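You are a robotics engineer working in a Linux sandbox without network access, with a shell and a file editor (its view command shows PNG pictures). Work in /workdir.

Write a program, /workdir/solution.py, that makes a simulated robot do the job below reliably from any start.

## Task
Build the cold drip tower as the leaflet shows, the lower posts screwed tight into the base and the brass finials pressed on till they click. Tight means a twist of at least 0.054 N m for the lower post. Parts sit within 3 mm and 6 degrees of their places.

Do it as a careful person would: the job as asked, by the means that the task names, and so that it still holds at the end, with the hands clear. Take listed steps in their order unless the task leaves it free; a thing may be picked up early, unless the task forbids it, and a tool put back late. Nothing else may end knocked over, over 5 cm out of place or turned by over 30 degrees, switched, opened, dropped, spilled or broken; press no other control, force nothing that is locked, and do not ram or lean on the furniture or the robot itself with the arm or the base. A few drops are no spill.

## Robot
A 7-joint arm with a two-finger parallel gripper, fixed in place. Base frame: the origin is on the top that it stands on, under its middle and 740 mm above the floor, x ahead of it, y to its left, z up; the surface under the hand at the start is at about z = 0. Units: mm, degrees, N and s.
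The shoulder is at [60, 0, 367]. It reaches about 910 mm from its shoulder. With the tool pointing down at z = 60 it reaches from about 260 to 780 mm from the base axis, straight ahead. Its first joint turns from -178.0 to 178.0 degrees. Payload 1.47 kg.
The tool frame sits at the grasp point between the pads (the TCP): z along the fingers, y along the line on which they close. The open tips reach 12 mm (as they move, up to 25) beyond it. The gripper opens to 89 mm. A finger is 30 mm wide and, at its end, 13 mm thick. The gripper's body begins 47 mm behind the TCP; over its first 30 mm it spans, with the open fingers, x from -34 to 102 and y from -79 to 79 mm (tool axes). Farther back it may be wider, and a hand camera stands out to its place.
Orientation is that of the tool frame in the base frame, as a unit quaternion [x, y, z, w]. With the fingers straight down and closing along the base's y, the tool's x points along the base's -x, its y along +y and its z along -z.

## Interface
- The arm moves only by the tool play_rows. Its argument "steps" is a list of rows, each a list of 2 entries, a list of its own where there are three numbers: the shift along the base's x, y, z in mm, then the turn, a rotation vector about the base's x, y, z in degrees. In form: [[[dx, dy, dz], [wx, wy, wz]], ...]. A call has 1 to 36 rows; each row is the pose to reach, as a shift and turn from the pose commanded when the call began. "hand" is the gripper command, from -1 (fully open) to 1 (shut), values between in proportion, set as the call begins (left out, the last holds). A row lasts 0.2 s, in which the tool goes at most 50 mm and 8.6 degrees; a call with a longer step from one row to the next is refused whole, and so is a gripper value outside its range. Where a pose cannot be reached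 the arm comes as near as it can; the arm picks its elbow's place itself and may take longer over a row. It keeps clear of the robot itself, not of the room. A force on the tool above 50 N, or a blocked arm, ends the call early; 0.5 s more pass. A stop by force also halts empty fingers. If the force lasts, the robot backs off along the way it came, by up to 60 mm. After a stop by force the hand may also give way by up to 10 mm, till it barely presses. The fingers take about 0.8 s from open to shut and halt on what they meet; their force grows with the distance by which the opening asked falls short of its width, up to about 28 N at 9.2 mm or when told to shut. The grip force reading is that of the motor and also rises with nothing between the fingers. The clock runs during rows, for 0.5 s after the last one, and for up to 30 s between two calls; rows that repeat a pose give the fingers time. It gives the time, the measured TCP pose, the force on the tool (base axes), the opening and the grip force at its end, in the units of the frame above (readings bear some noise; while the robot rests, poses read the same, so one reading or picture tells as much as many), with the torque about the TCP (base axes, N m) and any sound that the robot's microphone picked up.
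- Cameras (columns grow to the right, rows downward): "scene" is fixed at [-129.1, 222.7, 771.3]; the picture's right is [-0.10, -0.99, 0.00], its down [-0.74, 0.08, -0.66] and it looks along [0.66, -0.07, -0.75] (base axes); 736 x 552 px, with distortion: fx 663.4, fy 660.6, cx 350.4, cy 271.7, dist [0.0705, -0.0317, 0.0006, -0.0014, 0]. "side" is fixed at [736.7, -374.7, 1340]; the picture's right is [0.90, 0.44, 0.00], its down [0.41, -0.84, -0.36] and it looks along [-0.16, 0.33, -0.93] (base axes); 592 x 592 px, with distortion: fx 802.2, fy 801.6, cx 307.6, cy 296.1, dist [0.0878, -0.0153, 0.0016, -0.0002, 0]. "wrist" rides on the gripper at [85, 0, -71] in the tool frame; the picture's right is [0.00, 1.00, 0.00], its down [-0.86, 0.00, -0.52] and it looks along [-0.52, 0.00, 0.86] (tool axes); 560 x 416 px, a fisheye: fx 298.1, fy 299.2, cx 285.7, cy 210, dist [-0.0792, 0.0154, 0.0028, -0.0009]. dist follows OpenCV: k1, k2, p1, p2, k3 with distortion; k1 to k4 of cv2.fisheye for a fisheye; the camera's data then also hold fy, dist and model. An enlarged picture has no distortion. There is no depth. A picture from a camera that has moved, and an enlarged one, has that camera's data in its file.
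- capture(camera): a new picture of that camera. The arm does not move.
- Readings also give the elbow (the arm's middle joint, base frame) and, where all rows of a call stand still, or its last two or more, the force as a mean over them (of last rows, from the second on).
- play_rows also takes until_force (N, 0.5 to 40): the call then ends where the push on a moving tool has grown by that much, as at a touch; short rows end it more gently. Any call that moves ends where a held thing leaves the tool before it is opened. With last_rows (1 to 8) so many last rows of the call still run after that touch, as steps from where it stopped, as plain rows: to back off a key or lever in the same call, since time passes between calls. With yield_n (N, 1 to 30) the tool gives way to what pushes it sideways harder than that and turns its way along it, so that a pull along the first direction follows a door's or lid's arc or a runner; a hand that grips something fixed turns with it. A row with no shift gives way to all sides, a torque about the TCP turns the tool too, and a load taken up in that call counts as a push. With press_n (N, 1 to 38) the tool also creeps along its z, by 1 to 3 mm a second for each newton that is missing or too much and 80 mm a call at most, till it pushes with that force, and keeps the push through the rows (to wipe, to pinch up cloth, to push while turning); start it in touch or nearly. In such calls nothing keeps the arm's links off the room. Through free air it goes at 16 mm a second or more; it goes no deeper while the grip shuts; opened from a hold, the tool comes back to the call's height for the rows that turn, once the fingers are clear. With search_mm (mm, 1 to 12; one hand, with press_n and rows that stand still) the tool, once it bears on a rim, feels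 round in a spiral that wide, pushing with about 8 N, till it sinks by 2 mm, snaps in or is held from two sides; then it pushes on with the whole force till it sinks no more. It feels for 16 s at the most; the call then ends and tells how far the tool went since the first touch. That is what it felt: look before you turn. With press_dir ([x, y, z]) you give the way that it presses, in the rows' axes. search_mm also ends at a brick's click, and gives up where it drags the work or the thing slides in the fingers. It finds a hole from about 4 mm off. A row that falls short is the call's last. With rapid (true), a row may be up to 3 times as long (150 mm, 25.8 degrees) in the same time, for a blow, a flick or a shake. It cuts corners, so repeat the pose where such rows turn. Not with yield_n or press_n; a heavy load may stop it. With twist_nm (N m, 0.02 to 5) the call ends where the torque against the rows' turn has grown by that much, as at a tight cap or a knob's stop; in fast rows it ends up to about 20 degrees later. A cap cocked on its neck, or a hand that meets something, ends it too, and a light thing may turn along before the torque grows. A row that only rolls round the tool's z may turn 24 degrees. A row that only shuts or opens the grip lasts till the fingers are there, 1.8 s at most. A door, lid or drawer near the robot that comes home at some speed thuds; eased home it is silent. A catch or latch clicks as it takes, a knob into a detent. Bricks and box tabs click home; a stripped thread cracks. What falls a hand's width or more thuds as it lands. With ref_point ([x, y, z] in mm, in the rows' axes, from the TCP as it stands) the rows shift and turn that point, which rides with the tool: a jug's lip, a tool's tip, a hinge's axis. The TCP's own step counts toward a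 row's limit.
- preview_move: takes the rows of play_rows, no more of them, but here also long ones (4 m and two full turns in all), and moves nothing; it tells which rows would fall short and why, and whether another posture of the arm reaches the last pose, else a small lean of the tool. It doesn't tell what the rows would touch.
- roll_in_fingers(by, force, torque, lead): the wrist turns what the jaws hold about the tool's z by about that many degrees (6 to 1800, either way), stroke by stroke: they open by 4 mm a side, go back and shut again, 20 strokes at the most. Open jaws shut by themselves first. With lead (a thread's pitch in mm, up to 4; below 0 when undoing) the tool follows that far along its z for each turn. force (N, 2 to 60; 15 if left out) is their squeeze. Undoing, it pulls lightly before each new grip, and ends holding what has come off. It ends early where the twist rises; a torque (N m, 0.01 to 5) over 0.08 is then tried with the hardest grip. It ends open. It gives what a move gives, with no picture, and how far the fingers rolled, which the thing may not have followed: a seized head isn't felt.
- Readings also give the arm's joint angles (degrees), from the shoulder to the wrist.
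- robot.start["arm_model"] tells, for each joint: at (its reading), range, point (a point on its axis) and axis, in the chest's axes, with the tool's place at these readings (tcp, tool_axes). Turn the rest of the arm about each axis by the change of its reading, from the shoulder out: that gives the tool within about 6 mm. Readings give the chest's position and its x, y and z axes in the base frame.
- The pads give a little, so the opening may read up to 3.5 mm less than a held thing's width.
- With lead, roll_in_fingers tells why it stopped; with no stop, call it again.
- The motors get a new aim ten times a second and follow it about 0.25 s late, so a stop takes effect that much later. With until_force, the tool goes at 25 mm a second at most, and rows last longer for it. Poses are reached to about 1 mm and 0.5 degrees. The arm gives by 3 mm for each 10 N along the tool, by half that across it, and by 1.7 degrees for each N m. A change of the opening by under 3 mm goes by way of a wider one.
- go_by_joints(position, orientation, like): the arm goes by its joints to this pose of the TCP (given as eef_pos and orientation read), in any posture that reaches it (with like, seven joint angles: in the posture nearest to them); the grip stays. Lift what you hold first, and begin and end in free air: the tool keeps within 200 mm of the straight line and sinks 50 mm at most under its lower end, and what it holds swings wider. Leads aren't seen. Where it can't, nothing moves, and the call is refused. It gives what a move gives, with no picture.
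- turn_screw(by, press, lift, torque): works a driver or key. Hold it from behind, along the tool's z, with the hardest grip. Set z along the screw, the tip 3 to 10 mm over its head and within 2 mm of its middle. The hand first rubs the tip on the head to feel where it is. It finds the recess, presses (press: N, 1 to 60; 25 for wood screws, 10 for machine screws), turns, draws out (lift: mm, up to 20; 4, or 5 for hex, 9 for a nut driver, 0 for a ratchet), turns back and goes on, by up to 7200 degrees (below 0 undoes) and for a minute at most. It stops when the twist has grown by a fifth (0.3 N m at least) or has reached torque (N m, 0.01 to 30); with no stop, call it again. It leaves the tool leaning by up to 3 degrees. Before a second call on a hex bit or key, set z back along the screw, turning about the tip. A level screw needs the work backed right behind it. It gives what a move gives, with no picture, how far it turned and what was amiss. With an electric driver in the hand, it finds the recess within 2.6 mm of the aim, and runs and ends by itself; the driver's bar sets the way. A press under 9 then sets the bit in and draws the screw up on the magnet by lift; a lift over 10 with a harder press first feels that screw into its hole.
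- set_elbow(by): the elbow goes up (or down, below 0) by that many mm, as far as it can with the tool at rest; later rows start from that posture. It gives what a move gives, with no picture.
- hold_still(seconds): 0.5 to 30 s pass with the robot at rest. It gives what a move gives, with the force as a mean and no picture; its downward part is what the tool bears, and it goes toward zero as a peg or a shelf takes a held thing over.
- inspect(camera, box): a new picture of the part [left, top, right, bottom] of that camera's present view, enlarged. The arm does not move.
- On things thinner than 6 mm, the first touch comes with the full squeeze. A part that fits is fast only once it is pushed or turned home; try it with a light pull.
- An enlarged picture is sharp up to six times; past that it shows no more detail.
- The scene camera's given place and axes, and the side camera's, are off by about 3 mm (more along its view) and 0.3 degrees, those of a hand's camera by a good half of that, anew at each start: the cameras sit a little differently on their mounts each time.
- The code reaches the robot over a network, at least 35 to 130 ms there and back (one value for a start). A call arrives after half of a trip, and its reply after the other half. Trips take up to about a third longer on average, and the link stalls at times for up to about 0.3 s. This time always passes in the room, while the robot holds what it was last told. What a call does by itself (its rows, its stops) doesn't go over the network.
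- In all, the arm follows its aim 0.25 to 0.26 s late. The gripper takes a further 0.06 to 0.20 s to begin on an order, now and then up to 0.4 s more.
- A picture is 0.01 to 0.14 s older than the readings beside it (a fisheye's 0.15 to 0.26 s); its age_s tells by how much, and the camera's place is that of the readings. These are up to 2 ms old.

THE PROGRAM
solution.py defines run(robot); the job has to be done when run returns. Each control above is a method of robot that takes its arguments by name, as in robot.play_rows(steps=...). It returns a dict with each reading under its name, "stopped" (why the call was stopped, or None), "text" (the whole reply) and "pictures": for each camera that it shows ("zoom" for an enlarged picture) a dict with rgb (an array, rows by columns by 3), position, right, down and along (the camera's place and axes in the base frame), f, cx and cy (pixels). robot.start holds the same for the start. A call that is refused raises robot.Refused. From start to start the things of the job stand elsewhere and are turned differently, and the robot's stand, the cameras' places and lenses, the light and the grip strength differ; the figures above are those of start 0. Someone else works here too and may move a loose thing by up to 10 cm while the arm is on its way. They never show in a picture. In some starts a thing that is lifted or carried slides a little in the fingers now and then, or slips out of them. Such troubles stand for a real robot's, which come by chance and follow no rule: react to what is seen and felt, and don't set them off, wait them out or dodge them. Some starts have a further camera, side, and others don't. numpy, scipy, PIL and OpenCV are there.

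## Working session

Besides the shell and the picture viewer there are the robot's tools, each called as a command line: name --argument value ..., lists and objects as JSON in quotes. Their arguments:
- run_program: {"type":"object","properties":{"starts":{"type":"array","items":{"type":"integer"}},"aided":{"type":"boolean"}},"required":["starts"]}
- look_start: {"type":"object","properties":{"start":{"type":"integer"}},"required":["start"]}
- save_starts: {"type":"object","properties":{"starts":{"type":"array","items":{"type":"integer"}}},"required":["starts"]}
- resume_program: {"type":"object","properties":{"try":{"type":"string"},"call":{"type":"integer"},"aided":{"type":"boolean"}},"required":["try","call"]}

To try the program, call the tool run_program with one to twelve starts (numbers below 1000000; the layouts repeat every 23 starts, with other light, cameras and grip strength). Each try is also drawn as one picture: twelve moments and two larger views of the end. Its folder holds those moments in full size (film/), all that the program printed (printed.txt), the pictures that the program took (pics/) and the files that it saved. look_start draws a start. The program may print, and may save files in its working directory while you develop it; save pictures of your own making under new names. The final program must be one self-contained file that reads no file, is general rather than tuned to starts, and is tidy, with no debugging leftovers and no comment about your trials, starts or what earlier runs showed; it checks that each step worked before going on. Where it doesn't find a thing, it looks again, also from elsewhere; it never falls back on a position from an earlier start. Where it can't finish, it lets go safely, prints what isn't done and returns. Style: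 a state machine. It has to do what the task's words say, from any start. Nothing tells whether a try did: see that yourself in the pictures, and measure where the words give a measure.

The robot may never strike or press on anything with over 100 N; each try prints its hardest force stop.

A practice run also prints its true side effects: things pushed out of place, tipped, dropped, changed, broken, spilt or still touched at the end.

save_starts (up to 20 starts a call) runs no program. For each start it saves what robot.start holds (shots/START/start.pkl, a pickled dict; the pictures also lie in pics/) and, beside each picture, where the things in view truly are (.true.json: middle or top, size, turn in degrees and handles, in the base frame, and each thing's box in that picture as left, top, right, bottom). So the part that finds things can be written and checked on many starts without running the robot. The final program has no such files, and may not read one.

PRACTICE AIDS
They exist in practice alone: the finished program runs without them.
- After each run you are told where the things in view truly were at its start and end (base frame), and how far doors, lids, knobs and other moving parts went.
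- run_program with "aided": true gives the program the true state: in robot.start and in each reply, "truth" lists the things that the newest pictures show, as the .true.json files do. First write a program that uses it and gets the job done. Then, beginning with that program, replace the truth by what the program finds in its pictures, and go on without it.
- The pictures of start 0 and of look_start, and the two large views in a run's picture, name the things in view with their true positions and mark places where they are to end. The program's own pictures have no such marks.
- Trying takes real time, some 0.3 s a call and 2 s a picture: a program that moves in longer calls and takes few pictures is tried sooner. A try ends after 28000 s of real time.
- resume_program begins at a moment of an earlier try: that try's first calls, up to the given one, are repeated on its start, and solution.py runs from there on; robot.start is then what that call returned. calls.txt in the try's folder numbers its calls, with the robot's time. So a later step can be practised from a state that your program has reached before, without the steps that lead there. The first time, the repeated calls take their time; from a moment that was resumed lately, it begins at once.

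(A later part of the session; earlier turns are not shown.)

```bash
cd /workdir; wc -l src/*.py dev/*.py; cat src/1_geometry.py
```

```text
   460 src/1_geometry.py
   583 src/2_vision.py
   287 src/3_planning.py
   497 src/4_machine.py
    41 dev/cal.py
    91 dev/core.py
    67 dev/data.py
    12 dev/e1.py
    23 dev/e2.py
    24 dev/e3.py
    32 dev/e4.py
    42 dev/geo.py
     6 dev/h_survey.py
    74 dev/harness.py
    45 dev/kin.py
    35 dev/kin0.py
    69 dev/mock.py
    10 dev/mont.py
   163 dev/pre.py
    17 dev/shapes0.py
  1827 dev/sol.py
    14 dev/t1.py
    11 dev/x2.py
    41 dev/x3.py
    66 dev/xlib.py
  4537 total
"""Builds the cold drip tower of the leaflet.

The file has four sections: geometry, vision, planning and the state machine that does the job.
Lengths are in mm and angles in degrees. A pose is a 4 x 4 matrix in the robot's base frame.
"""
import heapq
import itertools
from collections import Counter, namedtuple
from functools import cache, cached_property

import cv2
import numpy as np
from numpy.linalg import inv, norm
from scipy import fft, ndimage
from scipy.spatial.transform import Rotation

# ------------------------------------------------------------------------------------------------
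# Geometry
# ------------------------------------------------------------------------------------------------

X, Y, Z = np.eye(3)


def unit(vectors):
    vectors = np.asarray(vectors, float)
    return vectors / (norm(vectors, axis=-1, keepdims=True) + 1e-12)


def shift(offset):
    offset = np.asarray(offset, float)
    pose = np.tile(np.eye(4), offset.shape[:-1] + (1, 1))
    pose[..., :3, 3] = offset
    return pose


def turn(axis, degrees):
    angle = np.radians(degrees)[..., None, None]
    x, y, z = unit(axis)
    cross = np.array([[0, -z, y], [z, 0, -x], [-y, x, 0]])
    pose = shift(np.zeros(angle.shape[:-2] + (3,)))
    pose[..., :3, :3] += np.sin(angle) * cross + (1 - np.cos(angle)) * cross @ cross
    return pose


def frame(origin, axis, across=Y):
    """The pose at origin whose z is axis and whose y is as near to across as may be."""
    pose, z = shift(origin), unit(axis)
    x = unit(np.cross(across, z))
    pose[:3, :3] = np.column_stack([x, np.cross(z, x), z])
    return pose


def transform(pose, points):
    return np.asarray(points, float) @ np.swapaxes(pose[..., :3, :3], -1, -2) + (
        pose[:3, 3] if pose.ndim == 2 else pose[..., None, :3, 3])


def twist(start, goal):
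    """The shift and the rotation vector that lead from one pose to another."""
    rotation = cv2.Rodrigues(goal[:3, :3] @ start[:3, :3].T)[0].ravel()
    return np.r_[goal[:3, 3] - start[:3, 3], np.degrees(rotation)]


def twisted(pose, change):
    result = shift(pose[:3, 3] + change[:3])
    result[:3, :3] = cv2.Rodrigues(np.radians(change[3:]))[0] @ pose[:3, :3]
    return result


def angle_between(a, b):
    return np.degrees(np.arccos(np.clip(np.sum(unit(a) * unit(b), -1), -1, 1)))


def circle(count):
    angles = np.linspace(0, 2 * np.pi, count, endpoint=False)
    return np.column_stack([np.cos(angles), np.sin(angles), np.zeros(count)])


def lattice(*axes):
    return np.stack(np.meshgrid(*axes, indexing="ij"), -1).astype(float)


BRASS, WALNUT, GLASS, PALE = range(4)
NEAR = 40.0  # clearances beyond this are not told apart


class Shape:
    """A thing that is round about its z axis, given by its outline of (radius, height) corners.

    brass lists the spans of height that are of brass. rings lists further circles that show on
    it, as (x, y, height, radius). grips lists the spans of height that the fingers may hold.
    """

    def __init__(self, name, material, outline, brass=(), rings=(), grips=()):
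        self.name, self.material, self.rings, self.grips = name, material, rings, grips
        self.outline = np.array(outline, float)
        self.sides = np.diff(self.outline, axis=0)
        self.normals = unit(self.sides[:, ::-1] * [1, -1])
        self.radius, self.height = self.outline.max(0)
        self.size = np.hypot(self.radius, self.height / 2)
        self.circles = self.outline[:, :1, None] * circle(20) + self.outline[:, 1:, None] * Z
        self.holes = np.array([ring[:3] for ring in rings if ring[0] or ring[1]])
        self.bands = [(i, BRASS if any(a <= low < b for a, b in brass) else material)
                      for i, low in enumerate(self.outline[:-1, 1]) if self.sides[i, 1] > 0]
        self.materials = sorted({material for _, material in self.bands})

    @cached_property
    def distances(self):
        """The signed distance to the outline, by half millimetres of radius and height."""
        grid = lattice(np.arange(0, self.radius + NEAR, 0.5), np.arange(-NEAR, self.height + NEAR, 0.5))
        distance, inside = np.full(grid.shape[:2], np.inf), np.zeros(grid.shape[:2], bool)
        for corner, side in zip(self.outline, self.sides):
            offset = grid - corner
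            along = np.clip(offset @ side / (side @ side), 0, 1)
            distance = np.minimum(distance, norm(offset - along[..., None] * side, axis=-1))
            if side[1]:
                level = (offset[..., 1] + 1e-3) / side[1]
                inside ^= (level >= 0) & (level < 1) & (offset[..., 0] < level * side[0])
        return np.where(inside, -distance, distance)

    @cached_property
    def skin(self):
        """Points all over the outside, as balls of no radius."""
        points = []
        for i, _ in self.bands:
            count = 2 + int(norm(self.sides[i]) / 12)
            for radius, height in np.linspace(self.outline[i], self.outline[i + 1], count):
                points.append(circle(6 + int(radius / 2)) * radius + height * Z)
        points = np.concatenate(points)
        points = points[np.unique(np.round(points / 2.5), axis=0, return_index=True)[1]]
        return np.c_[points, np.zeros(len(points))]

    @cached_property
    def resting_lean(self):
        """The angle from upright at which the shape lies on its side."""
        leans = np.arange(50, 131)
        ups = np.column_stack([-np.sin(np.radians(leans)), np.cos(np.radians(leans))])
        return leans[np.argmax(np.min(ups @ (self.outline - [0, self.height / 2]).T, 1))]

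    def distance(self, points):
        cell = 2 * np.array([np.hypot(points[:, 0], points[:, 1]), points[:, 2] + NEAR])
        inner = np.clip(np.rint(cell), 0, np.array(self.distances.shape)[:, None] - 1).astype(int)
        return self.distances[inner[0], inner[1]] + np.abs(cell - inner).max(0) / 2

    def hides(self, points, eye):
        """Which of the points this shape hides from the eye."""
        ray = eye - points
        rise = np.where(np.abs(ray[:, 2:]) < 1e-4, 1e-4, ray[:, 2:])
        first, span = (self.outline[:-1, 1] - points[:, 2:]) / rise, self.sides[:, 1] / rise
        x, y = points[:, :1] + first * ray[:, :1], points[:, 1:2] + first * ray[:, 1:2]
        dx, dy = span * ray[:, :1], span * ray[:, 1:2]
        r, dr = self.outline[:-1, 0], self.sides[:, 0]
        a, b, c = dx * dx + dy * dy - dr * dr + 1e-12, x * dx + y * dy - r * dr, x * x + y * y - r * r
        square = b * b - a * c
        roots = (-b + np.multiply.outer([1, -1], np.sqrt(np.maximum(square, 0)))) / a
        way = first + roots * span
        return ((square > 0) & (roots >= 0) & (roots <= 1) & (way > 0) & (way < 1)).any((0, 2))

    def contour(self, eye, gap):
        """Points, gap apart, on the edges that the eye sees, and the edges' directions there."""
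        reach, bearing = np.hypot(eye[0], eye[1]) + 1e-9, np.arctan2(eye[1], eye[0])
        found = []
        for (r, h), before, after in zip(self.outline[1:-1], self.normals, self.normals[1:]):
            out = circle(max(10, int(2 * np.pi * r / gap)))
            if before @ after > 0.8:
                sight = np.column_stack([out @ eye - r, np.full(len(out), eye[2] - h)])
                out = out[(sight @ before) * (sight @ after) < 0]
            normal = unit(before + after)
            found.append((out * r + h * Z, np.cross(Z, out), out * normal[0] + normal[1] * Z))
        for (r, h), (dr, dh), (nr, nh) in zip(self.outline, self.sides, self.normals):
            if dh == 0 or (dh < 0 and self.material != GLASS):
                continue
            cosine = (nr * r - nh * (eye[2] - h)) / (nr * reach)
            count = max(1, int(np.hypot(dr, dh) / gap))
            share = (np.arange(count)[:, None] + 0.5) / count
            for side in (1, -1) if abs(cosine) < 1 else ():
                angle = bearing + side * np.arccos(cosine)
                out = np.tile([np.cos(angle), np.sin(angle), 0], (count, 1))
                found.append(((r + share * dr) * out + (h + share * dh) * Z,
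                              unit(dr * out + dh * Z), nr * out + nh * Z))
        for x, y, h, r in self.rings:
            out = circle(max(10, int(2 * np.pi * r / gap)))
            found.append((out * r + [x, y, h], np.cross(Z, out), 0 * out + Z if x or y else out))
        points, directions, normals = map(np.concatenate, zip(*found))
        if self.material == GLASS:
            return points, directions
        seen = ~self.hides(points + 0.12 * normals, eye)
        return points[seen], directions[seen]


class Block:
    """A box with rounded corners, about the origin."""

    def __init__(self, half, rounding=0.0):
        self.half, self.rounding = np.array(half, float), rounding
        self.height, self.size = 0.0, norm(half) + rounding

    def distance(self, points):
        beyond = np.abs(points) - self.half
        return norm(np.maximum(beyond, 0), axis=1) + np.minimum(beyond.max(1), 0) - self.rounding


class Body:
    """A shape at a pose, with the views in which it was seen there."""

    def __init__(self, shape, pose, views=()):
        self.shape, self.pose, self.views = shape, pose, list(views)

    @property
    def axis(self):
        return self.pose[:3, 2]

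    @property
    def centre(self):
        return self.pose[:3, 3] + self.axis * self.shape.height / 2

    @property
    def skin(self):
        return carried(self.pose, self.shape.skin)

    def local(self, points):
        return (points - self.pose[:3, 3]) @ self.pose[:3, :3]


def posed(shape, centre, axis):
    """A body with that centre and axis, and with its y axis level."""
    across = np.cross(Z, axis)
    origin = centre - unit(axis) * shape.height / 2
    return Body(shape, frame(origin, axis, across if norm(across) > 1e-6 else Y))


def clearance(balls, bodies):
    """The least gap between each set of balls (x, y, z, radius) and the bodies."""
    flat = balls.reshape(-1, 4)
    points, radii = flat[:, :3], flat[:, 3]
    gaps = np.full(len(flat), NEAR)
    squares = np.einsum("ij,ij->i", points, points)
    centres, sizes = np.array([body.centre for body in bodies]), [body.shape.size for body in bodies]
    reach = radii.max(initial=0) + NEAR
    beyond = centres - centres.clip(points.min(0, initial=np.inf), points.max(0, initial=-np.inf))
    for i in np.flatnonzero(norm(beyond, axis=1) < np.add(sizes, reach)):
        body, centre = bodies[i], centres[i]
        apart = squares - 2 * (points @ centre) + centre @ centre
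        near = np.flatnonzero(apart < (radii + body.shape.size + NEAR) ** 2)
        if len(near):
            distance = body.shape.distance(body.local(points[near]))
            gaps[near] = np.minimum(gaps[near], distance - radii[near])
    return gaps.reshape(balls.shape[:-1]).min(-1)


def carried(poses, balls):
    """The balls (x, y, z, radius) as they lie when their frame is at each of the poses."""
    centres = transform(poses, balls[:, :3])
    return np.concatenate([centres, np.broadcast_to(balls[:, 3:], centres.shape[:-1] + (1,))], -1)


# The kit's parts.

CORNERS = 58 * circle(12)[[3, 7, 11]]  # where the posts stand, from the tower's axis


def corner_rings(height, radius):
    return [(x, y, height, radius) for x, y, _ in CORNERS]


BASE = Shape("base", WALNUT, [(0, 0), (75.7, 0), (75.7, 20), (29, 20), (29, 11), (0, 11)],
             rings=corner_rings(20, 4.3) + corner_rings(20, 6.3) + [(0, 0, 11.3, 75.7)])
CARAFE = Shape("carafe", GLASS, [
    (0, 0), (26, 0), (28, 2), (28, 44), (21, 58), (21, 62), (23, 68), (21, 68), (19, 62), (19, 58),
    (26, 44), (26, 4), (0, 4)], grips=[(10, 44)])
LOWER = Shape("lower post", WALNUT, [
    (0, 0), (4, 0), (4, 11), (7.5, 11), (7.5, 99), (4, 99), (4, 121.7), (2.7, 123), (0, 123)],
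    brass=[(0, 11), (99, 123)], grips=[(45, 99)])
WIDE = Shape("wide shelf", WALNUT, [(23.8, 0), (71, 0), (71, 8), (23.8, 8), (23.8, 0)],
             rings=corner_rings(8, 4.75))
GROUNDS = Shape("grounds glass", GLASS, [
    (2, 0), (5, 0), (5, 6), (21.5, 6), (23, 7.5), (23, 30), (27, 30), (27, 63.3), (24.6, 63.3),
    (24.6, 34), (20.6, 34), (20.6, 9.5), (2, 9.5), (2, 0)], grips=[(32, 63)])
FILTER = Shape("filter", PALE, [
    (0, 0), (18.3, 0), (19.5, 1.2), (19.5, 4.7), (2, 4.7), (2, 32), (6, 32), (6, 42.5), (4.5, 44),
    (0, 44)], grips=[(32, 43)])
SPREADER = Shape("spreader", PALE, [
    (0, 0), (22.5, 0), (24, 1.5), (24, 6), (27, 6), (27, 8.8), (10, 8.8), (10, 21), (7, 21), (7, 9),
    (0, 9)], grips=[(10, 21)])
UPPER = Shape("upper post", WALNUT, [
    (0, 0), (7.5, 0), (7.5, 18), (7.5, 80), (4, 80), (4, 98.8), (2.8, 100), (0, 100)],
    brass=[(0, 18), (80, 100)], rings=[(0, 0, 18, 7.5)], grips=[(30, 80)])
NARROW = Shape("narrow shelf", WALNUT, [(12.7, 0), (71, 0), (71, 8), (12.7, 8), (12.7, 0)],
               rings=corner_rings(8, 4.75))
FINIAL = Shape("finial", BRASS, [
    (0, 0), (7.85, 0), (7.85, 10.2), (8.7, 12.8), (9, 15.1), (8.45, 18.1), (6.9, 20.8), (4.5, 22.8),
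    (1.55, 23.85), (0, 24)], grips=[(5, 19)])
VALVE = Shape("valve", BRASS, [
    (0, 0), (2, 0), (3, 1), (3, 10), (10, 10), (12, 12), (12, 31), (17, 31), (17, 44.6), (16, 46),
    (11.6, 46), (10.4, 45), (10.4, 30), (0, 30)], grips=[(32, 45), (13, 30)])
WATER = Shape("water glass", GLASS, [
    (7, 0), (10, 0), (10, 16), (29, 34), (29, 86), (26.7, 86), (26.7, 35), (7, 17), (7, 0)],
    rings=[(0, 0, height, 29) for height in (46, 60, 74)], grips=[(36, 86)])
LID = Shape("lid", WALNUT, [
    (0, 0), (24.7, 0), (26.2, 1.5), (26.2, 7.5), (29, 7.5), (29, 12), (27.5, 13.5), (8, 13.5),
    (8, 27.2), (6.2, 29), (0, 29)], brass=[(13.5, 29)], grips=[(15, 28)])

STEADY = (CARAFE, WIDE, FILTER, SPREADER, UPPER, NARROW, FINIAL, LID)  # may be stood on the board

# The leaflet's steps. A part's foot ends at offset from the foot of the part that it sits on: that
# of an earlier step, or the base (None). It goes in by entry on its way there, and is let go when
# short of it by short: a lower post has still to be screwed in, and the filter is out of reach.
Step = namedtuple("Step", "shape support offset entry short", defaults=[0])
STEPS = [
    Step(CARAFE, None, 11 * Z, 9),
    *[Step(LOWER, None, corner + 9 * Z, 11, 4) for corner in CORNERS],
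    Step(WIDE, None, 108 * Z, 24),
    Step(GROUNDS, 4, -22 * Z, 30),
    Step(FILTER, 5, 9.5 * Z, 54, 18),
    Step(SPREADER, 5, 57.3 * Z, 6),
    *[Step(UPPER, 1 + i, 107 * Z, 16) for i in range(3)],
    Step(NARROW, None, 196 * Z, 20),
    *[Step(FINIAL, 8 + i, 88 * Z, 12) for i in range(3)],
    Step(VALVE, 11, -23 * Z, 31),
    Step(WATER, 15, 30 * Z, 16),
    Step(LID, 16, 78.5 * Z, 7.5),
]

# The kit's board and the room about it, from the foot of the base: x along the board, y to the wall.

BOARD = np.array([[-377, -96, -12], [382, 219, 0]])
TABLE = np.array([[-650, -133, -52], [540, 564, -12]])
WALL = np.array([[-900, 564, -52], [900, 700, 900]])
WALL_SHELF = np.array([[-600, 224, 653], [540, 564, 690]])
SHELF_OFFSETS = [(-290, -10), (290, -10)]
HOLDERS = [(-150, 62, 17, 12, 8), (150, 62, 15.5, 10.5, 15), (145, -32.5, 17.5, 12.6, 31),
           *[(x, 172, 9, 5, 13) for x in (-135, -85, -35)],
           *[(x, 172, 4, 0, 14) for x in (35, 85, 135)]]  # x, y, outer and inner radius, height
RAILS = [[(x + side - 4, y - 36, 0), (x + side + 4, y + 50, 14)] for x, y in SHELF_OFFSETS for side in (-38, 38)]
UNSEEN_FRONT = np.array([[-400, -133, -12], [540, 564, 135]])  # kept clear of till it has been seen
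UNSEEN_BACK = np.array([[-500, 430, -12], [150, 564, 240]])
WORK_SPACE = np.array([[-400, -140, -10], [440, 330, 110]])
LEAFLET_WIDTH, LEAFLET_HEIGHT, LEAFLET_LEAN = 425, 310, 30


def box(pose, corners):
    low, high = np.array(corners, float)
    return Body(Block((high - low) / 2), pose @ shift((high + low) / 2))


def holder(pose, x, y, outer, inner, height, material=WALNUT):
    outline = [(inner, 0), (outer, 0), (outer, height), (inner, height), (inner, 0)]
    return Body(Shape("holder", material, outline), pose @ shift([x, y, 0]))


# The robot.

SHOULDER = np.array([60.0, 0, 367])
UPPER_ARM, FOREARM, HAND = np.array([[52.5, 0, 293], [-77.5, 0, 342.5], [-76, 0, 246.8]])
JOINTS = [(SHOULDER, Z), (0 * Z, Y), (0 * Z, Z), (UPPER_ARM, Y), (FOREARM, Z), (0 * Z, Y), (HAND, Z)]
JOINT_LOW = np.array([-170, -60, -170, 30, -170, -88, -170])
JOINT_HIGH = np.array([170, 112, 170, 180, 170, 170, 170])
ARM_BALLS = {
    2: [(-52, 0, 183, 52), (17, 45, 233, 48), (52, 45, 293, 50), (52, 0, 293, 52)],
    3: [(0, -60, 0, 50), (-40, -58, 50, 45), (-70, -20, 105, 45), (-77, 0, 160, 45),
        (-77, -65, 75, 14), (-77, 0, 85, 40)],
    4: [(0, 0, -150, 43), (0, -28, -105, 36), (0, -45, -55, 34), (0, -45, 0, 42)],
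    5: [(0, 0, 0, 42), (0, 35, 0, 42), (-40, 30, -5, 42)]}
HAND_BALLS = [(0, 0, -252, 45), (0, 0, -212, 45), (0, 0, -172, 45), (0, 0, -135, 45), (0, -18, -105, 36), (0, 18, -105, 36),
              (0, -24, -76, 31), (0, 0, -76, 31), (0, 24, -76, 31), (92, 0, -83, 28),
              (62, 0, -108, 20), (-36, 0, -92, 28), (-36, 0, -120, 28)]
STAND = [box(np.eye(4), [(-133, -132, 70), (143, 213, 102)]), holder(np.eye(4), 0, 0, 118, 0, 70),
         Body(Block((0, 0, 130), 68), shift([60, 0, 200])),
         Body(Block((0, 0, 450), 32), shift([-103, 163, 500]))]
FULL_OPENING = 88.9


def fingertip(opening):
    """How far the fingers reach beyond the TCP."""
    return np.sqrt(55 ** 2 - (opening / 2 - 8.985) ** 2) - 30.04


def finger_corners(opening, side):
    tip = fingertip(opening)
    return lattice([-15, 15], side * (opening / 2 + np.array([0, 13])), [tip, tip - 45]).reshape(-1, 3)


def hand_balls(opening):
    """Balls that fill the gripper and its camera, in the tool frame."""
    half, tip = opening / 2, fingertip(opening)
    balls = [(x, half + 6.5, tip - back, 6.5) for x in (-8.5, 0, 8.5) for back in (6.5, 16, 26, 36)]
    balls += [(x, half + out, tip - back, 0) for x in (-15, 0, 15) for out in (0, 13) for back in (0, 12)
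              if x or not back]
    balls += [(0, half + 11, tip - 47, 8), (0, half + 25, tip - 62, 9), (0, 0.7 * half + 46, tip - 76, 11),
              (0, 0.3 * half + 46, -82, 12)]
    return np.r_[balls, np.array(balls) * [1, -1, 1, 1], HAND_BALLS]


def link_poses(postures):
    """The poses of the seven links for each posture; the last is the tool's."""
    angles, pose, poses = np.asarray(postures, float) + [0, 0, 0, 0, 0, 0, 180], np.eye(4), []
    for i, (offset, axis) in enumerate(JOINTS):
        pose = pose @ shift(offset) @ turn(axis, angles[..., i])
        poses.append(pose)
    return poses


def arm_balls(postures):
    poses = link_poses(postures)
    return np.concatenate([carried(poses[i], np.array(balls, float)) for i, balls in ARM_BALLS.items()], -2)


def postures_for(tool):
    """Postures that reach the pose, one or two for each of many angles of the last joint."""
    q7 = np.repeat(np.radians(np.arange(-165, 166, 5)), 2)
    branch = np.tile([1, -1], len(q7) // 2)
    along = tool[:3, 2]
    out = np.cos(q7)[:, None] * tool[:3, 0] - np.sin(q7)[:, None] * tool[:3, 1]
    wrist = tool[:3, 3] - HAND[2] * along + HAND[0] * out - SHOULDER
    span, line = norm(wrist, axis=1), unit(wrist)
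    a, b = norm(UPPER_ARM), norm(FOREARM)
    skew_a, skew_b = np.arctan2(*UPPER_ARM[::2]), np.arctan2(*FOREARM[::2])
    ahead, aside = line @ along, np.sum(line * out, 1)
    with np.errstate(invalid="ignore"):
        q4 = np.arccos((span ** 2 - a * a - b * b) / (2 * a * b)) + skew_a - skew_b
        slant = np.arccos((span ** 2 + b * b - a * a) / (2 * span * b)) - skew_b
        q6 = np.arctan2(aside, ahead) + branch * np.arccos(np.cos(slant) / np.hypot(ahead, aside))
    q6 = (q6 + 2) % (2 * np.pi) - 2
    z4 = np.cos(q6)[:, None] * along + np.sin(q6)[:, None] * out
    y4 = np.cross(line, z4) / np.sin(slant)[:, None]
    x4, y6 = np.cross(y4, z4), np.cross(out, along)
    q5 = np.arctan2(-np.sum(y6 * x4, 1), np.sum(y6 * y4, 1))
    z3 = np.cos(q4)[:, None] * z4 - np.sin(q4)[:, None] * x4
    sign = np.where(np.sum(np.cross(Z, z3) * y4, 1) >= 0, 1, -1)
    q2 = sign * np.arccos(np.clip(z3[:, 2], -1, 1))
    q1 = np.arctan2(sign * z3[:, 1], sign * z3[:, 0])
    y2 = np.column_stack([-np.sin(q1), np.cos(q1), 0 * q1])
    q3 = np.arctan2(-np.sum(y4 * np.cross(y2, z3), 1), np.sum(y4 * y2, 1))
    postures = np.degrees(np.column_stack([q1, q2, q3, q4, q5, q6, q7]))
    facing = np.abs(q1 - np.arctan2(wrist[:, 1], wrist[:, 0])) < np.pi / 2
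    return postures[facing & in_range(postures, 4)]


def in_range(postures, spare=0):
    return np.all((postures > JOINT_LOW + spare) & (postures < JOINT_HIGH - spare), -1)


def follow(posture, goal):
    """The postures that the arm passes when rows lead it straight to the goal, or None if they cannot."""
    start = link_poses(posture)[-1]
    change, postures = twist(start, goal), [posture]
    for share in np.linspace(0, 1, 2 + int(max(norm(change[:3]) / 20, norm(change[3:]) / 5)))[1:]:
        for _ in range(6):
            links = np.array(link_poses(posture))
            error = twist(links[-1], twisted(start, share * change))
            if norm(error) < 0.5:
                break
            axes = np.array([link[:3, :3] @ axis for link, (_, axis) in zip(links, JOINTS)])
            sweeps = np.radians(np.cross(axes, links[-1, :3, 3] - links[:, :3, 3]))
            posture = posture + np.linalg.lstsq(np.c_[sweeps, axes].T, error, rcond=None)[0]
        if norm(error) >= 0.5 or not in_range(posture) or np.abs(posture - postures[-1]).max() > 20:
            return None
        postures.extend(np.linspace(postures[-1], posture, 4)[1:])
    return np.array(postures)
```

```bash
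cd /workdir; cat src/3_planning.py
```

```text
# ------------------------------------------------------------------------------------------------
# Planning
# ------------------------------------------------------------------------------------------------

FINGER_GAP, ARM_GAP, TRAVEL_GAP = 1.2, 12, 20  # least clearances
SLACK = 0.3  # a gain in cost that is not worth searching for
YAWS = turn(Z, np.arange(0, 360, 15))

# hold is the part's pose in the tool frame; lean is the angle between the tool and the part's axis.
Grip = namedtuple("Grip", "hold width opening lean cost")
Stance = namedtuple("Stance", "cost tool posture")
Leg = namedtuple("Leg", "stance by_rows")
Transfer = namedtuple("Transfer", "cost grip hold pick hover put")


def shelf_grips(shape):
    """One finger, or a corner of it, goes into the middle hole and the other on the rim."""
    bore, dip = shape.outline[0, 0], 7
    for lean in (0, -45, 45) if shape is WIDE else (-45, 45):
        inner = np.sqrt(bore ** 2 - (dip if lean else 15) ** 2)
        width, corner = shape.radius - inner, -15 * np.sign(lean)
        for side in (1, -1):
            tool = (shift([0, side * (inner + width / 2), shape.height - dip]) @ turn(Y, 180 + lean)
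                    @ shift([-corner, 0, -fingertip(width)]))
            yield Grip(inv(tool), width, width + (12 if lean else 18), lean, abs(lean) / 30)


def round_grips(shape):
    """The pads lie on both sides of one of the spans, and the tool leans in the plane between them."""
    for rank, (low, high) in enumerate(shape.grips):
        line = np.linspace(low, high, 40)[:, None] * Z
        width = 2 * max(shape.outline[i:i + 2, 0].max() for i, _ in shape.bands
                        if shape.outline[i, 1] < high - 1 and shape.outline[i + 1, 1] > low)
        tip, body = fingertip(width), [Body(shape, np.eye(4))]
        for lean, height, depth, aside in itertools.product(
                range(-165, 181, 15), np.linspace(low + 2.5, high - 2.5, 3 + (high - low) // 25),
                (3, 7, 14), (0, -9, 9)):
            tool = shift(height * Z) @ turn(Y, 180 + lean) @ shift([-aside, 0, depth - tip])
            on_pad = transform(inv(tool), line) - (tip - 19) * Z
            touch = (high - low) * np.mean((np.abs(on_pad[:, 0]) < 14) & (np.abs(on_pad[:, 2]) < 18.5))
            if touch > 4.5 and clearance(carried(tool, hand_balls(width + 3)), body) > 1:
                cost = (2 * rank + (lean / 90) ** 2 + abs(aside) / 18 + 3 * max(0, 1 - touch / 24) ** 2
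                        + 2 * abs(np.sin(np.radians(lean))) / depth)
                yield Grip(inv(tool), width, width + 13, lean, cost)


@cache
def grips_for(shape):
    return sorted(shelf_grips(shape) if len(shape.holes) else round_grips(shape), key=lambda grip: grip.cost)


def posture_cost(postures):
    """Low where the elbow is up and no joint is near its end."""
    spare = np.minimum(postures - JOINT_LOW, JOINT_HIGH - postures) / [25, 25, 25, 10, 25, 25, 30]
    return np.sum((postures[..., [2, 4, 6]] / [70, 110, 200]) ** 2, -1) + 2 * np.sum((1 - spare).clip(0) ** 2, -1)


def tool_costs(tools, balls, obstacles, gap=FINGER_GAP):
    """A first rating of tool poses, by the gripper alone: infinite where it cannot be."""
    along, offset = tools[..., :3, 2], tools[..., :3, 3] - SHOULDER
    wrist = offset - HAND[2] * along
    span = np.hypot(np.sum(wrist * along, -1), norm(np.cross(wrist, along), axis=-1) + HAND[0])
    lean = angle_between(along, -Z)
    costs, possible = np.full(lean.shape, np.inf), (span < 632) & (lean < 92)
    gaps = clearance(carried(tools[possible], balls), obstacles) - gap
    costs[possible] = np.where(gaps > 0, 2 * np.exp(-np.maximum(gaps, 0) / 2.5), np.inf)
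    return costs + (lean / 60) ** 2 + 2 * ramp(span, 590, 632) ** 2


def stance_for(tool, obstacles, near, pull=1):
    """The best posture that reaches the pose with the arm clear of the obstacles, if there is one."""
    postures = postures_for(tool)
    if len(postures):
        gaps = clearance(arm_balls(postures), obstacles)
        costs = posture_cost(postures) + pull * norm(postures - near, axis=1) / 200 + (1 - gaps / NEAR) ** 2
        costs[gaps < ARM_GAP] = np.inf
        if costs.min() < np.inf:
            return Stance(costs.min(), tool, postures[costs.argmin()])
    return None


def stance_after(stance, goal, obstacles):
    """The stance that the arm comes to when rows lead it straight to the goal, if it stays clear."""
    postures = follow(stance.posture, goal)
    if postures is None or clearance(arm_balls(postures), obstacles).min() < ARM_GAP - 2:
        return None
    return Stance(stance.cost, goal, postures[-1])


def way_out(tool, balls, obstacles, directions, length):
    """The shift along that direction which keeps the balls clearest, and its clearance."""
    ways = unit(directions)[:, None] * np.linspace(0, length, 8)[1:, None]
    gaps = clearance(carried(shift(ways) @ tool, balls), obstacles)
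    best = np.argmax(np.minimum(gaps, 3).sum(1) - 0.5 * np.arange(len(ways)))
    return ways[best, -1], gaps[best].min()


def retreat(tool, opening, obstacles):
    """Poses that take the open fingers off a part and on to where the camera sees it, if any do."""
    back, balls = -tool[:3, 2], hand_balls(opening)
    way, gap = way_out(tool, balls, obstacles, [back, Z, back + Z], 30)
    near = shift(way) @ tool
    way, further_gap = way_out(near, balls, obstacles, [back, back + Z, Z], 70)
    return [near, shift(way) @ near] if min(gap, further_gap) > FINGER_GAP / 2 else None


def best_put(body, hold, width, places, obstacles, near, costs=None):
    """The best stance that sets the held body at one of the places, each a (cost, pose)."""
    tools = np.array([pose for _, pose in places]) @ inv(hold)
    if costs is None:
        costs = tool_costs(tools, hand_balls(width + 8), obstacles) + [cost for cost, _ in places]
    found = []
    for i in np.argsort(costs)[:24]:
        if costs[i] == np.inf or found and costs[i] + SLACK > min(stance.cost for stance in found):
            break
        stance = stance_for(tools[i], obstacles, near)
        raised = stance and stance_after(stance, shift(50 * Z) @ tools[i], obstacles)
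        if raised and retreat(tools[i], width + 8, obstacles + [Body(body.shape, places[i][1])]):
            found.append(stance._replace(cost=stance.cost + costs[i]))
    return min(found, key=lambda stance: stance.cost, default=None)


def pick_options(body, places, obstacles):
    """Ways to grip the body that leave the gripper room at one of the places, the best first."""
    poses, extras = np.array([pose for _, pose in places]), np.array([cost for cost, _ in places])
    queue, order = [], itertools.count()
    for grip in grips_for(body.shape):
        while queue and queue[0][0] < 2 * grip.cost:
            yield heapq.heappop(queue)
        tools = body.pose @ YAWS @ inv(grip.hold)
        holds = inv(tools) @ body.pose if len(body.shape.holes) else grip.hold[None]
        puts = tool_costs(poses @ inv(holds)[:, None], hand_balls(grip.width + 8), obstacles) + extras
        if puts.min() < np.inf:
            costs = grip.cost + tool_costs(tools, hand_balls(grip.opening), obstacles)
            for cost, tool, hold, put_costs in zip(costs, tools, itertools.cycle(holds), itertools.cycle(puts)):
                if cost + put_costs.min() < np.inf:
                    heapq.heappush(queue, (cost + put_costs.min(), next(order), cost, grip, tool, hold, put_costs))
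    yield from sorted(queue)


def plan_transfer(body, places, obstacles, posture):
    """The best way to pick the body up and set it at one of the places, if there is one."""
    found, tried = [], Counter()
    for bound, _, cost, grip, tool, hold, puts in pick_options(body, places, obstacles):
        if len(found) >= 16 or found and bound + 2 * SLACK > min(transfer.cost for transfer in found):
            break
        attitude = tuple(np.round(tool[:3, :3].ravel(), 2))
        tried[attitude] += 1
        pick = tried[attitude] <= 2 and stance_for(tool, obstacles, posture, 0.2)
        way = pick and retreat(tool, grip.opening, obstacles + [body])
        hover = way and stance_after(pick, way[-1], obstacles)
        put = hover and best_put(body, hold, grip.width, places, obstacles, pick.posture, puts)
        if put:
            found.append(Transfer(cost + pick.cost + put.cost, grip, inv(tool) @ body.pose, pick, hover, put))
    return min(found, key=lambda transfer: transfer.cost, default=None)


def plan_screwing(post, obstacles, posture):
    """A stance straight over the standing post, 60 mm short of gripping it."""
    stances = [stance_for(post.pose @ shift(155 * Z) @ yaw @ turn(Y, 180), obstacles, posture) for yaw in YAWS]
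    return min(filter(None, stances), key=lambda stance: stance.cost, default=None)


def turned_places(shape, pose, cost=0):
    """The places that differ from the pose only in how the part is turned about its axis."""
    return [(cost, pose @ yaw) for yaw in (YAWS[::8] if len(shape.holes) else YAWS)]


def spare_places(body, scene, lying):
    """Places for the body on the clearest spot of the board: upright, or else on its side."""
    shape, obstacles = body.shape, scene.obstacles(body)
    spots = lattice(*[np.arange(low + shape.size, high - shape.size, 10) for low, high in BOARD.T[:2]], [0])
    spots = transform(scene.base.pose, spots.reshape(-1, 3))
    floor = [thing for thing in obstacles if thing not in (scene.table, scene.board)]
    room = sum(clearance(np.c_[spots + 15 * Z, np.full(len(spots), radius)][:, None], floor) * weight
               for radius, weight in ((shape.size - 20, 3), (shape.size + 20, 1)))
    spot = spots[np.argmax(room - np.abs(norm(spots[:, :2], axis=1) - 520) / 6)]
    bearing = np.degrees(np.arctan2(spot[1], spot[0]))
    places = []
    for lean, heading in [(shape.resting_lean, bearing + h) for h in range(90, 271, 45)] if lying else [(0, 0)]:
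        rest = posed(shape, spot, transform(turn(Z, heading) @ turn(Y, lean), Z)).pose
        rest[2, 3] += spot[2] - transform(rest, shape.circles)[..., 2].min()
        places += [(0, rest @ yaw) for yaw in (YAWS[::12] if lying else YAWS)]
    return places


def plan_view(eye, target, camera, obstacles, posture):
    """A stance with the hand's camera near that eye and the target a little above its middle."""
    tools, extras = [], []
    inward = unit([-eye[0], -eye[1], 0] if norm(eye[:2]) > 450 else [eye[0], eye[1], 0])
    for up, pull in itertools.product((0, 60, -50, 130), (0, 60, 130)):
        moved = eye + up * Z + pull * inward
        tools.append(frame(moved, target - moved) @ YAWS @ turn(X, -10) @ inv(camera))
        extras.append(np.hypot(up, pull) / 25)
    tools = np.array(tools)
    costs = tool_costs(tools, hand_balls(FULL_OPENING), obstacles, TRAVEL_GAP) + np.array(extras)[:, None]
    tools, costs, found = tools.reshape(-1, 4, 4), costs.ravel(), []
    for i in np.argsort(costs)[:80]:
        if costs[i] == np.inf or found and costs[i] > min(stance.cost for stance in found):
            break
        stance = stance_for(tools[i], obstacles, posture)
        found += [stance._replace(cost=stance.cost + costs[i])] if stance else []
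    return min(found, key=lambda stance: stance.cost, default=None)


def plain_routes(ends, obstacles, laden):
    """The straight route, and then ever higher ones that go up, across and down."""
    yield [Leg(ends[1], laden)]
    heights = [end.tool[2, 3] for end in ends]
    for level in np.arange(max(heights), 440, 35):
        raised = [stance_after(end, shift((level - height) * Z) @ end.tool, obstacles)
                  for end, height in zip(ends, heights) if level > height]
        if all(raised):
            yield [Leg(stance, laden) for stance in raised + ends[1:]]


def waypoints(ends, obstacles):
    """Stances above and beside the two ends of a route, and its middle."""
    middle = (ends[0].posture + ends[1].posture) / 2
    for end in (*ends, Stance(0, link_poses(middle)[-1], middle)):
        outward = unit(end.tool[:3, 3] * [1, 1, 0])
        inward, sideways = 0.4 * (480 - end.tool[:3, 3] @ outward) * outward, np.cross(Z, outward)
        offsets = [up * Z + aside for up in (40, 100, 170, 250, 340) for aside in (0 * Z, inward, -140 * sideways)]
        offsets += [up * Z + aside for up in (20, 120) for aside in 50 * circle(6)]
        for offset in offsets:
            if end.tool[2, 3] + offset[2] < 480:
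                yield stance_for(shift(offset) @ end.tool, obstacles, end.posture, 10)


def plan_route(posture, goal, balls, obstacles, laden):
    """Legs from the posture to the goal, or None. A load goes by rows wherever it can."""
    def gaps_at(postures):
        tools = link_poses(postures)[-1]
        everything = np.concatenate([arm_balls(postures) + [0, 0, 0, 4], carried(tools, balls)], -2)
        return tools[..., :3, 3], clearance(everything, obstacles)

    def try_leg(start, leg):
        """The posture after the leg, and a cost for how much closer than is safe it comes to things."""
        if leg.by_rows:
            tool = link_poses(start)[-1]
            samples = [twisted(tool, share * twist(tool, leg.stance.tool)) for share in np.linspace(0.15, 0.85, 6)]
            blocked = clearance(carried(np.array(samples), balls), obstacles).min() < 0
            postures = None if blocked else follow(start, leg.stance.tool)
        else:
            postures = np.linspace(start, leg.stance.posture, 3 + int(np.abs(leg.stance.posture - start).max()))
        if postures is None or gaps_at(postures[2:-1:9])[1].min(initial=NEAR) < 0:
            return start, np.inf
        points, gaps = gaps_at(postures)
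        way = np.r_[0, np.cumsum(norm(np.diff(points, axis=0), axis=1))]
        eased_off = np.minimum(gaps[0] + 0.15 * way, gaps[-1] + 0.15 * (way[-1] - way)) - 1.5
        bow = norm(points - np.linspace(points[0], points[-1], len(points)), axis=1).max()
        sag = points[[0, -1], 2].min() - points[:, 2].min()
        if np.any(gaps < np.minimum(eased_off, 4 if leg.by_rows else 10)) or bow > 170 or sag > 35:
            return start, np.inf
        risk = np.max(np.minimum(eased_off, TRAVEL_GAP) - gaps, initial=0) / (3 if leg.by_rows else 1.5)
        return postures[-1], risk + max(0, posture_cost(postures[-1]) - posture_cost(leg.stance.posture) - 0.5)

    ends = [Stance(0, link_poses(posture)[-1], posture), goal]
    for legs in plain_routes(ends, obstacles, laden):
        at, cost = posture, 0
        for leg in legs:
            at, cost = try_leg(at, leg) if cost < SLACK else (at, cost)
        if cost < SLACK:
            return legs
    nodes = ends + [node for node in waypoints(ends, obstacles) if node and gaps_at(node.posture)[1] > 6]
    postures = np.array([node.posture for node in nodes])
    points, gaps = gaps_at(postures)
    costs = norm(points[:, None] - points, axis=2) / 200 + np.abs(postures[:, None] - postures).max(2) / 120
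    queue, reached, order = [(0, 0, 0, True, 0, posture, [])], set(), itertools.count(1)
    while queue:
        bound, _, cost, checked, node, at, legs = heapq.heappop(queue)
        if node in reached or cost == np.inf:
            continue
        if not checked:
            at, extra = try_leg(at, legs[-1])
            heapq.heappush(queue, (bound + extra, next(order), cost + extra, True, node, at, legs))
        elif node == 1:
            return legs
        else:
            reached.add(node)
            for i, by_rows in itertools.product(set(range(len(nodes))) - reached, (False, True)):
                so_far = (cost + costs[node, i] + 0.5 + (i > 1) * max(0, TRAVEL_GAP - gaps[i]) / 4
                          + (by_rows != laden) * (6 if laden else 1))
                heapq.heappush(queue, (so_far + 1.5 * costs[i, 1], next(order), so_far, False, i, at,
                                       legs + [Leg(nodes[i], by_rows)]))
    return None
```

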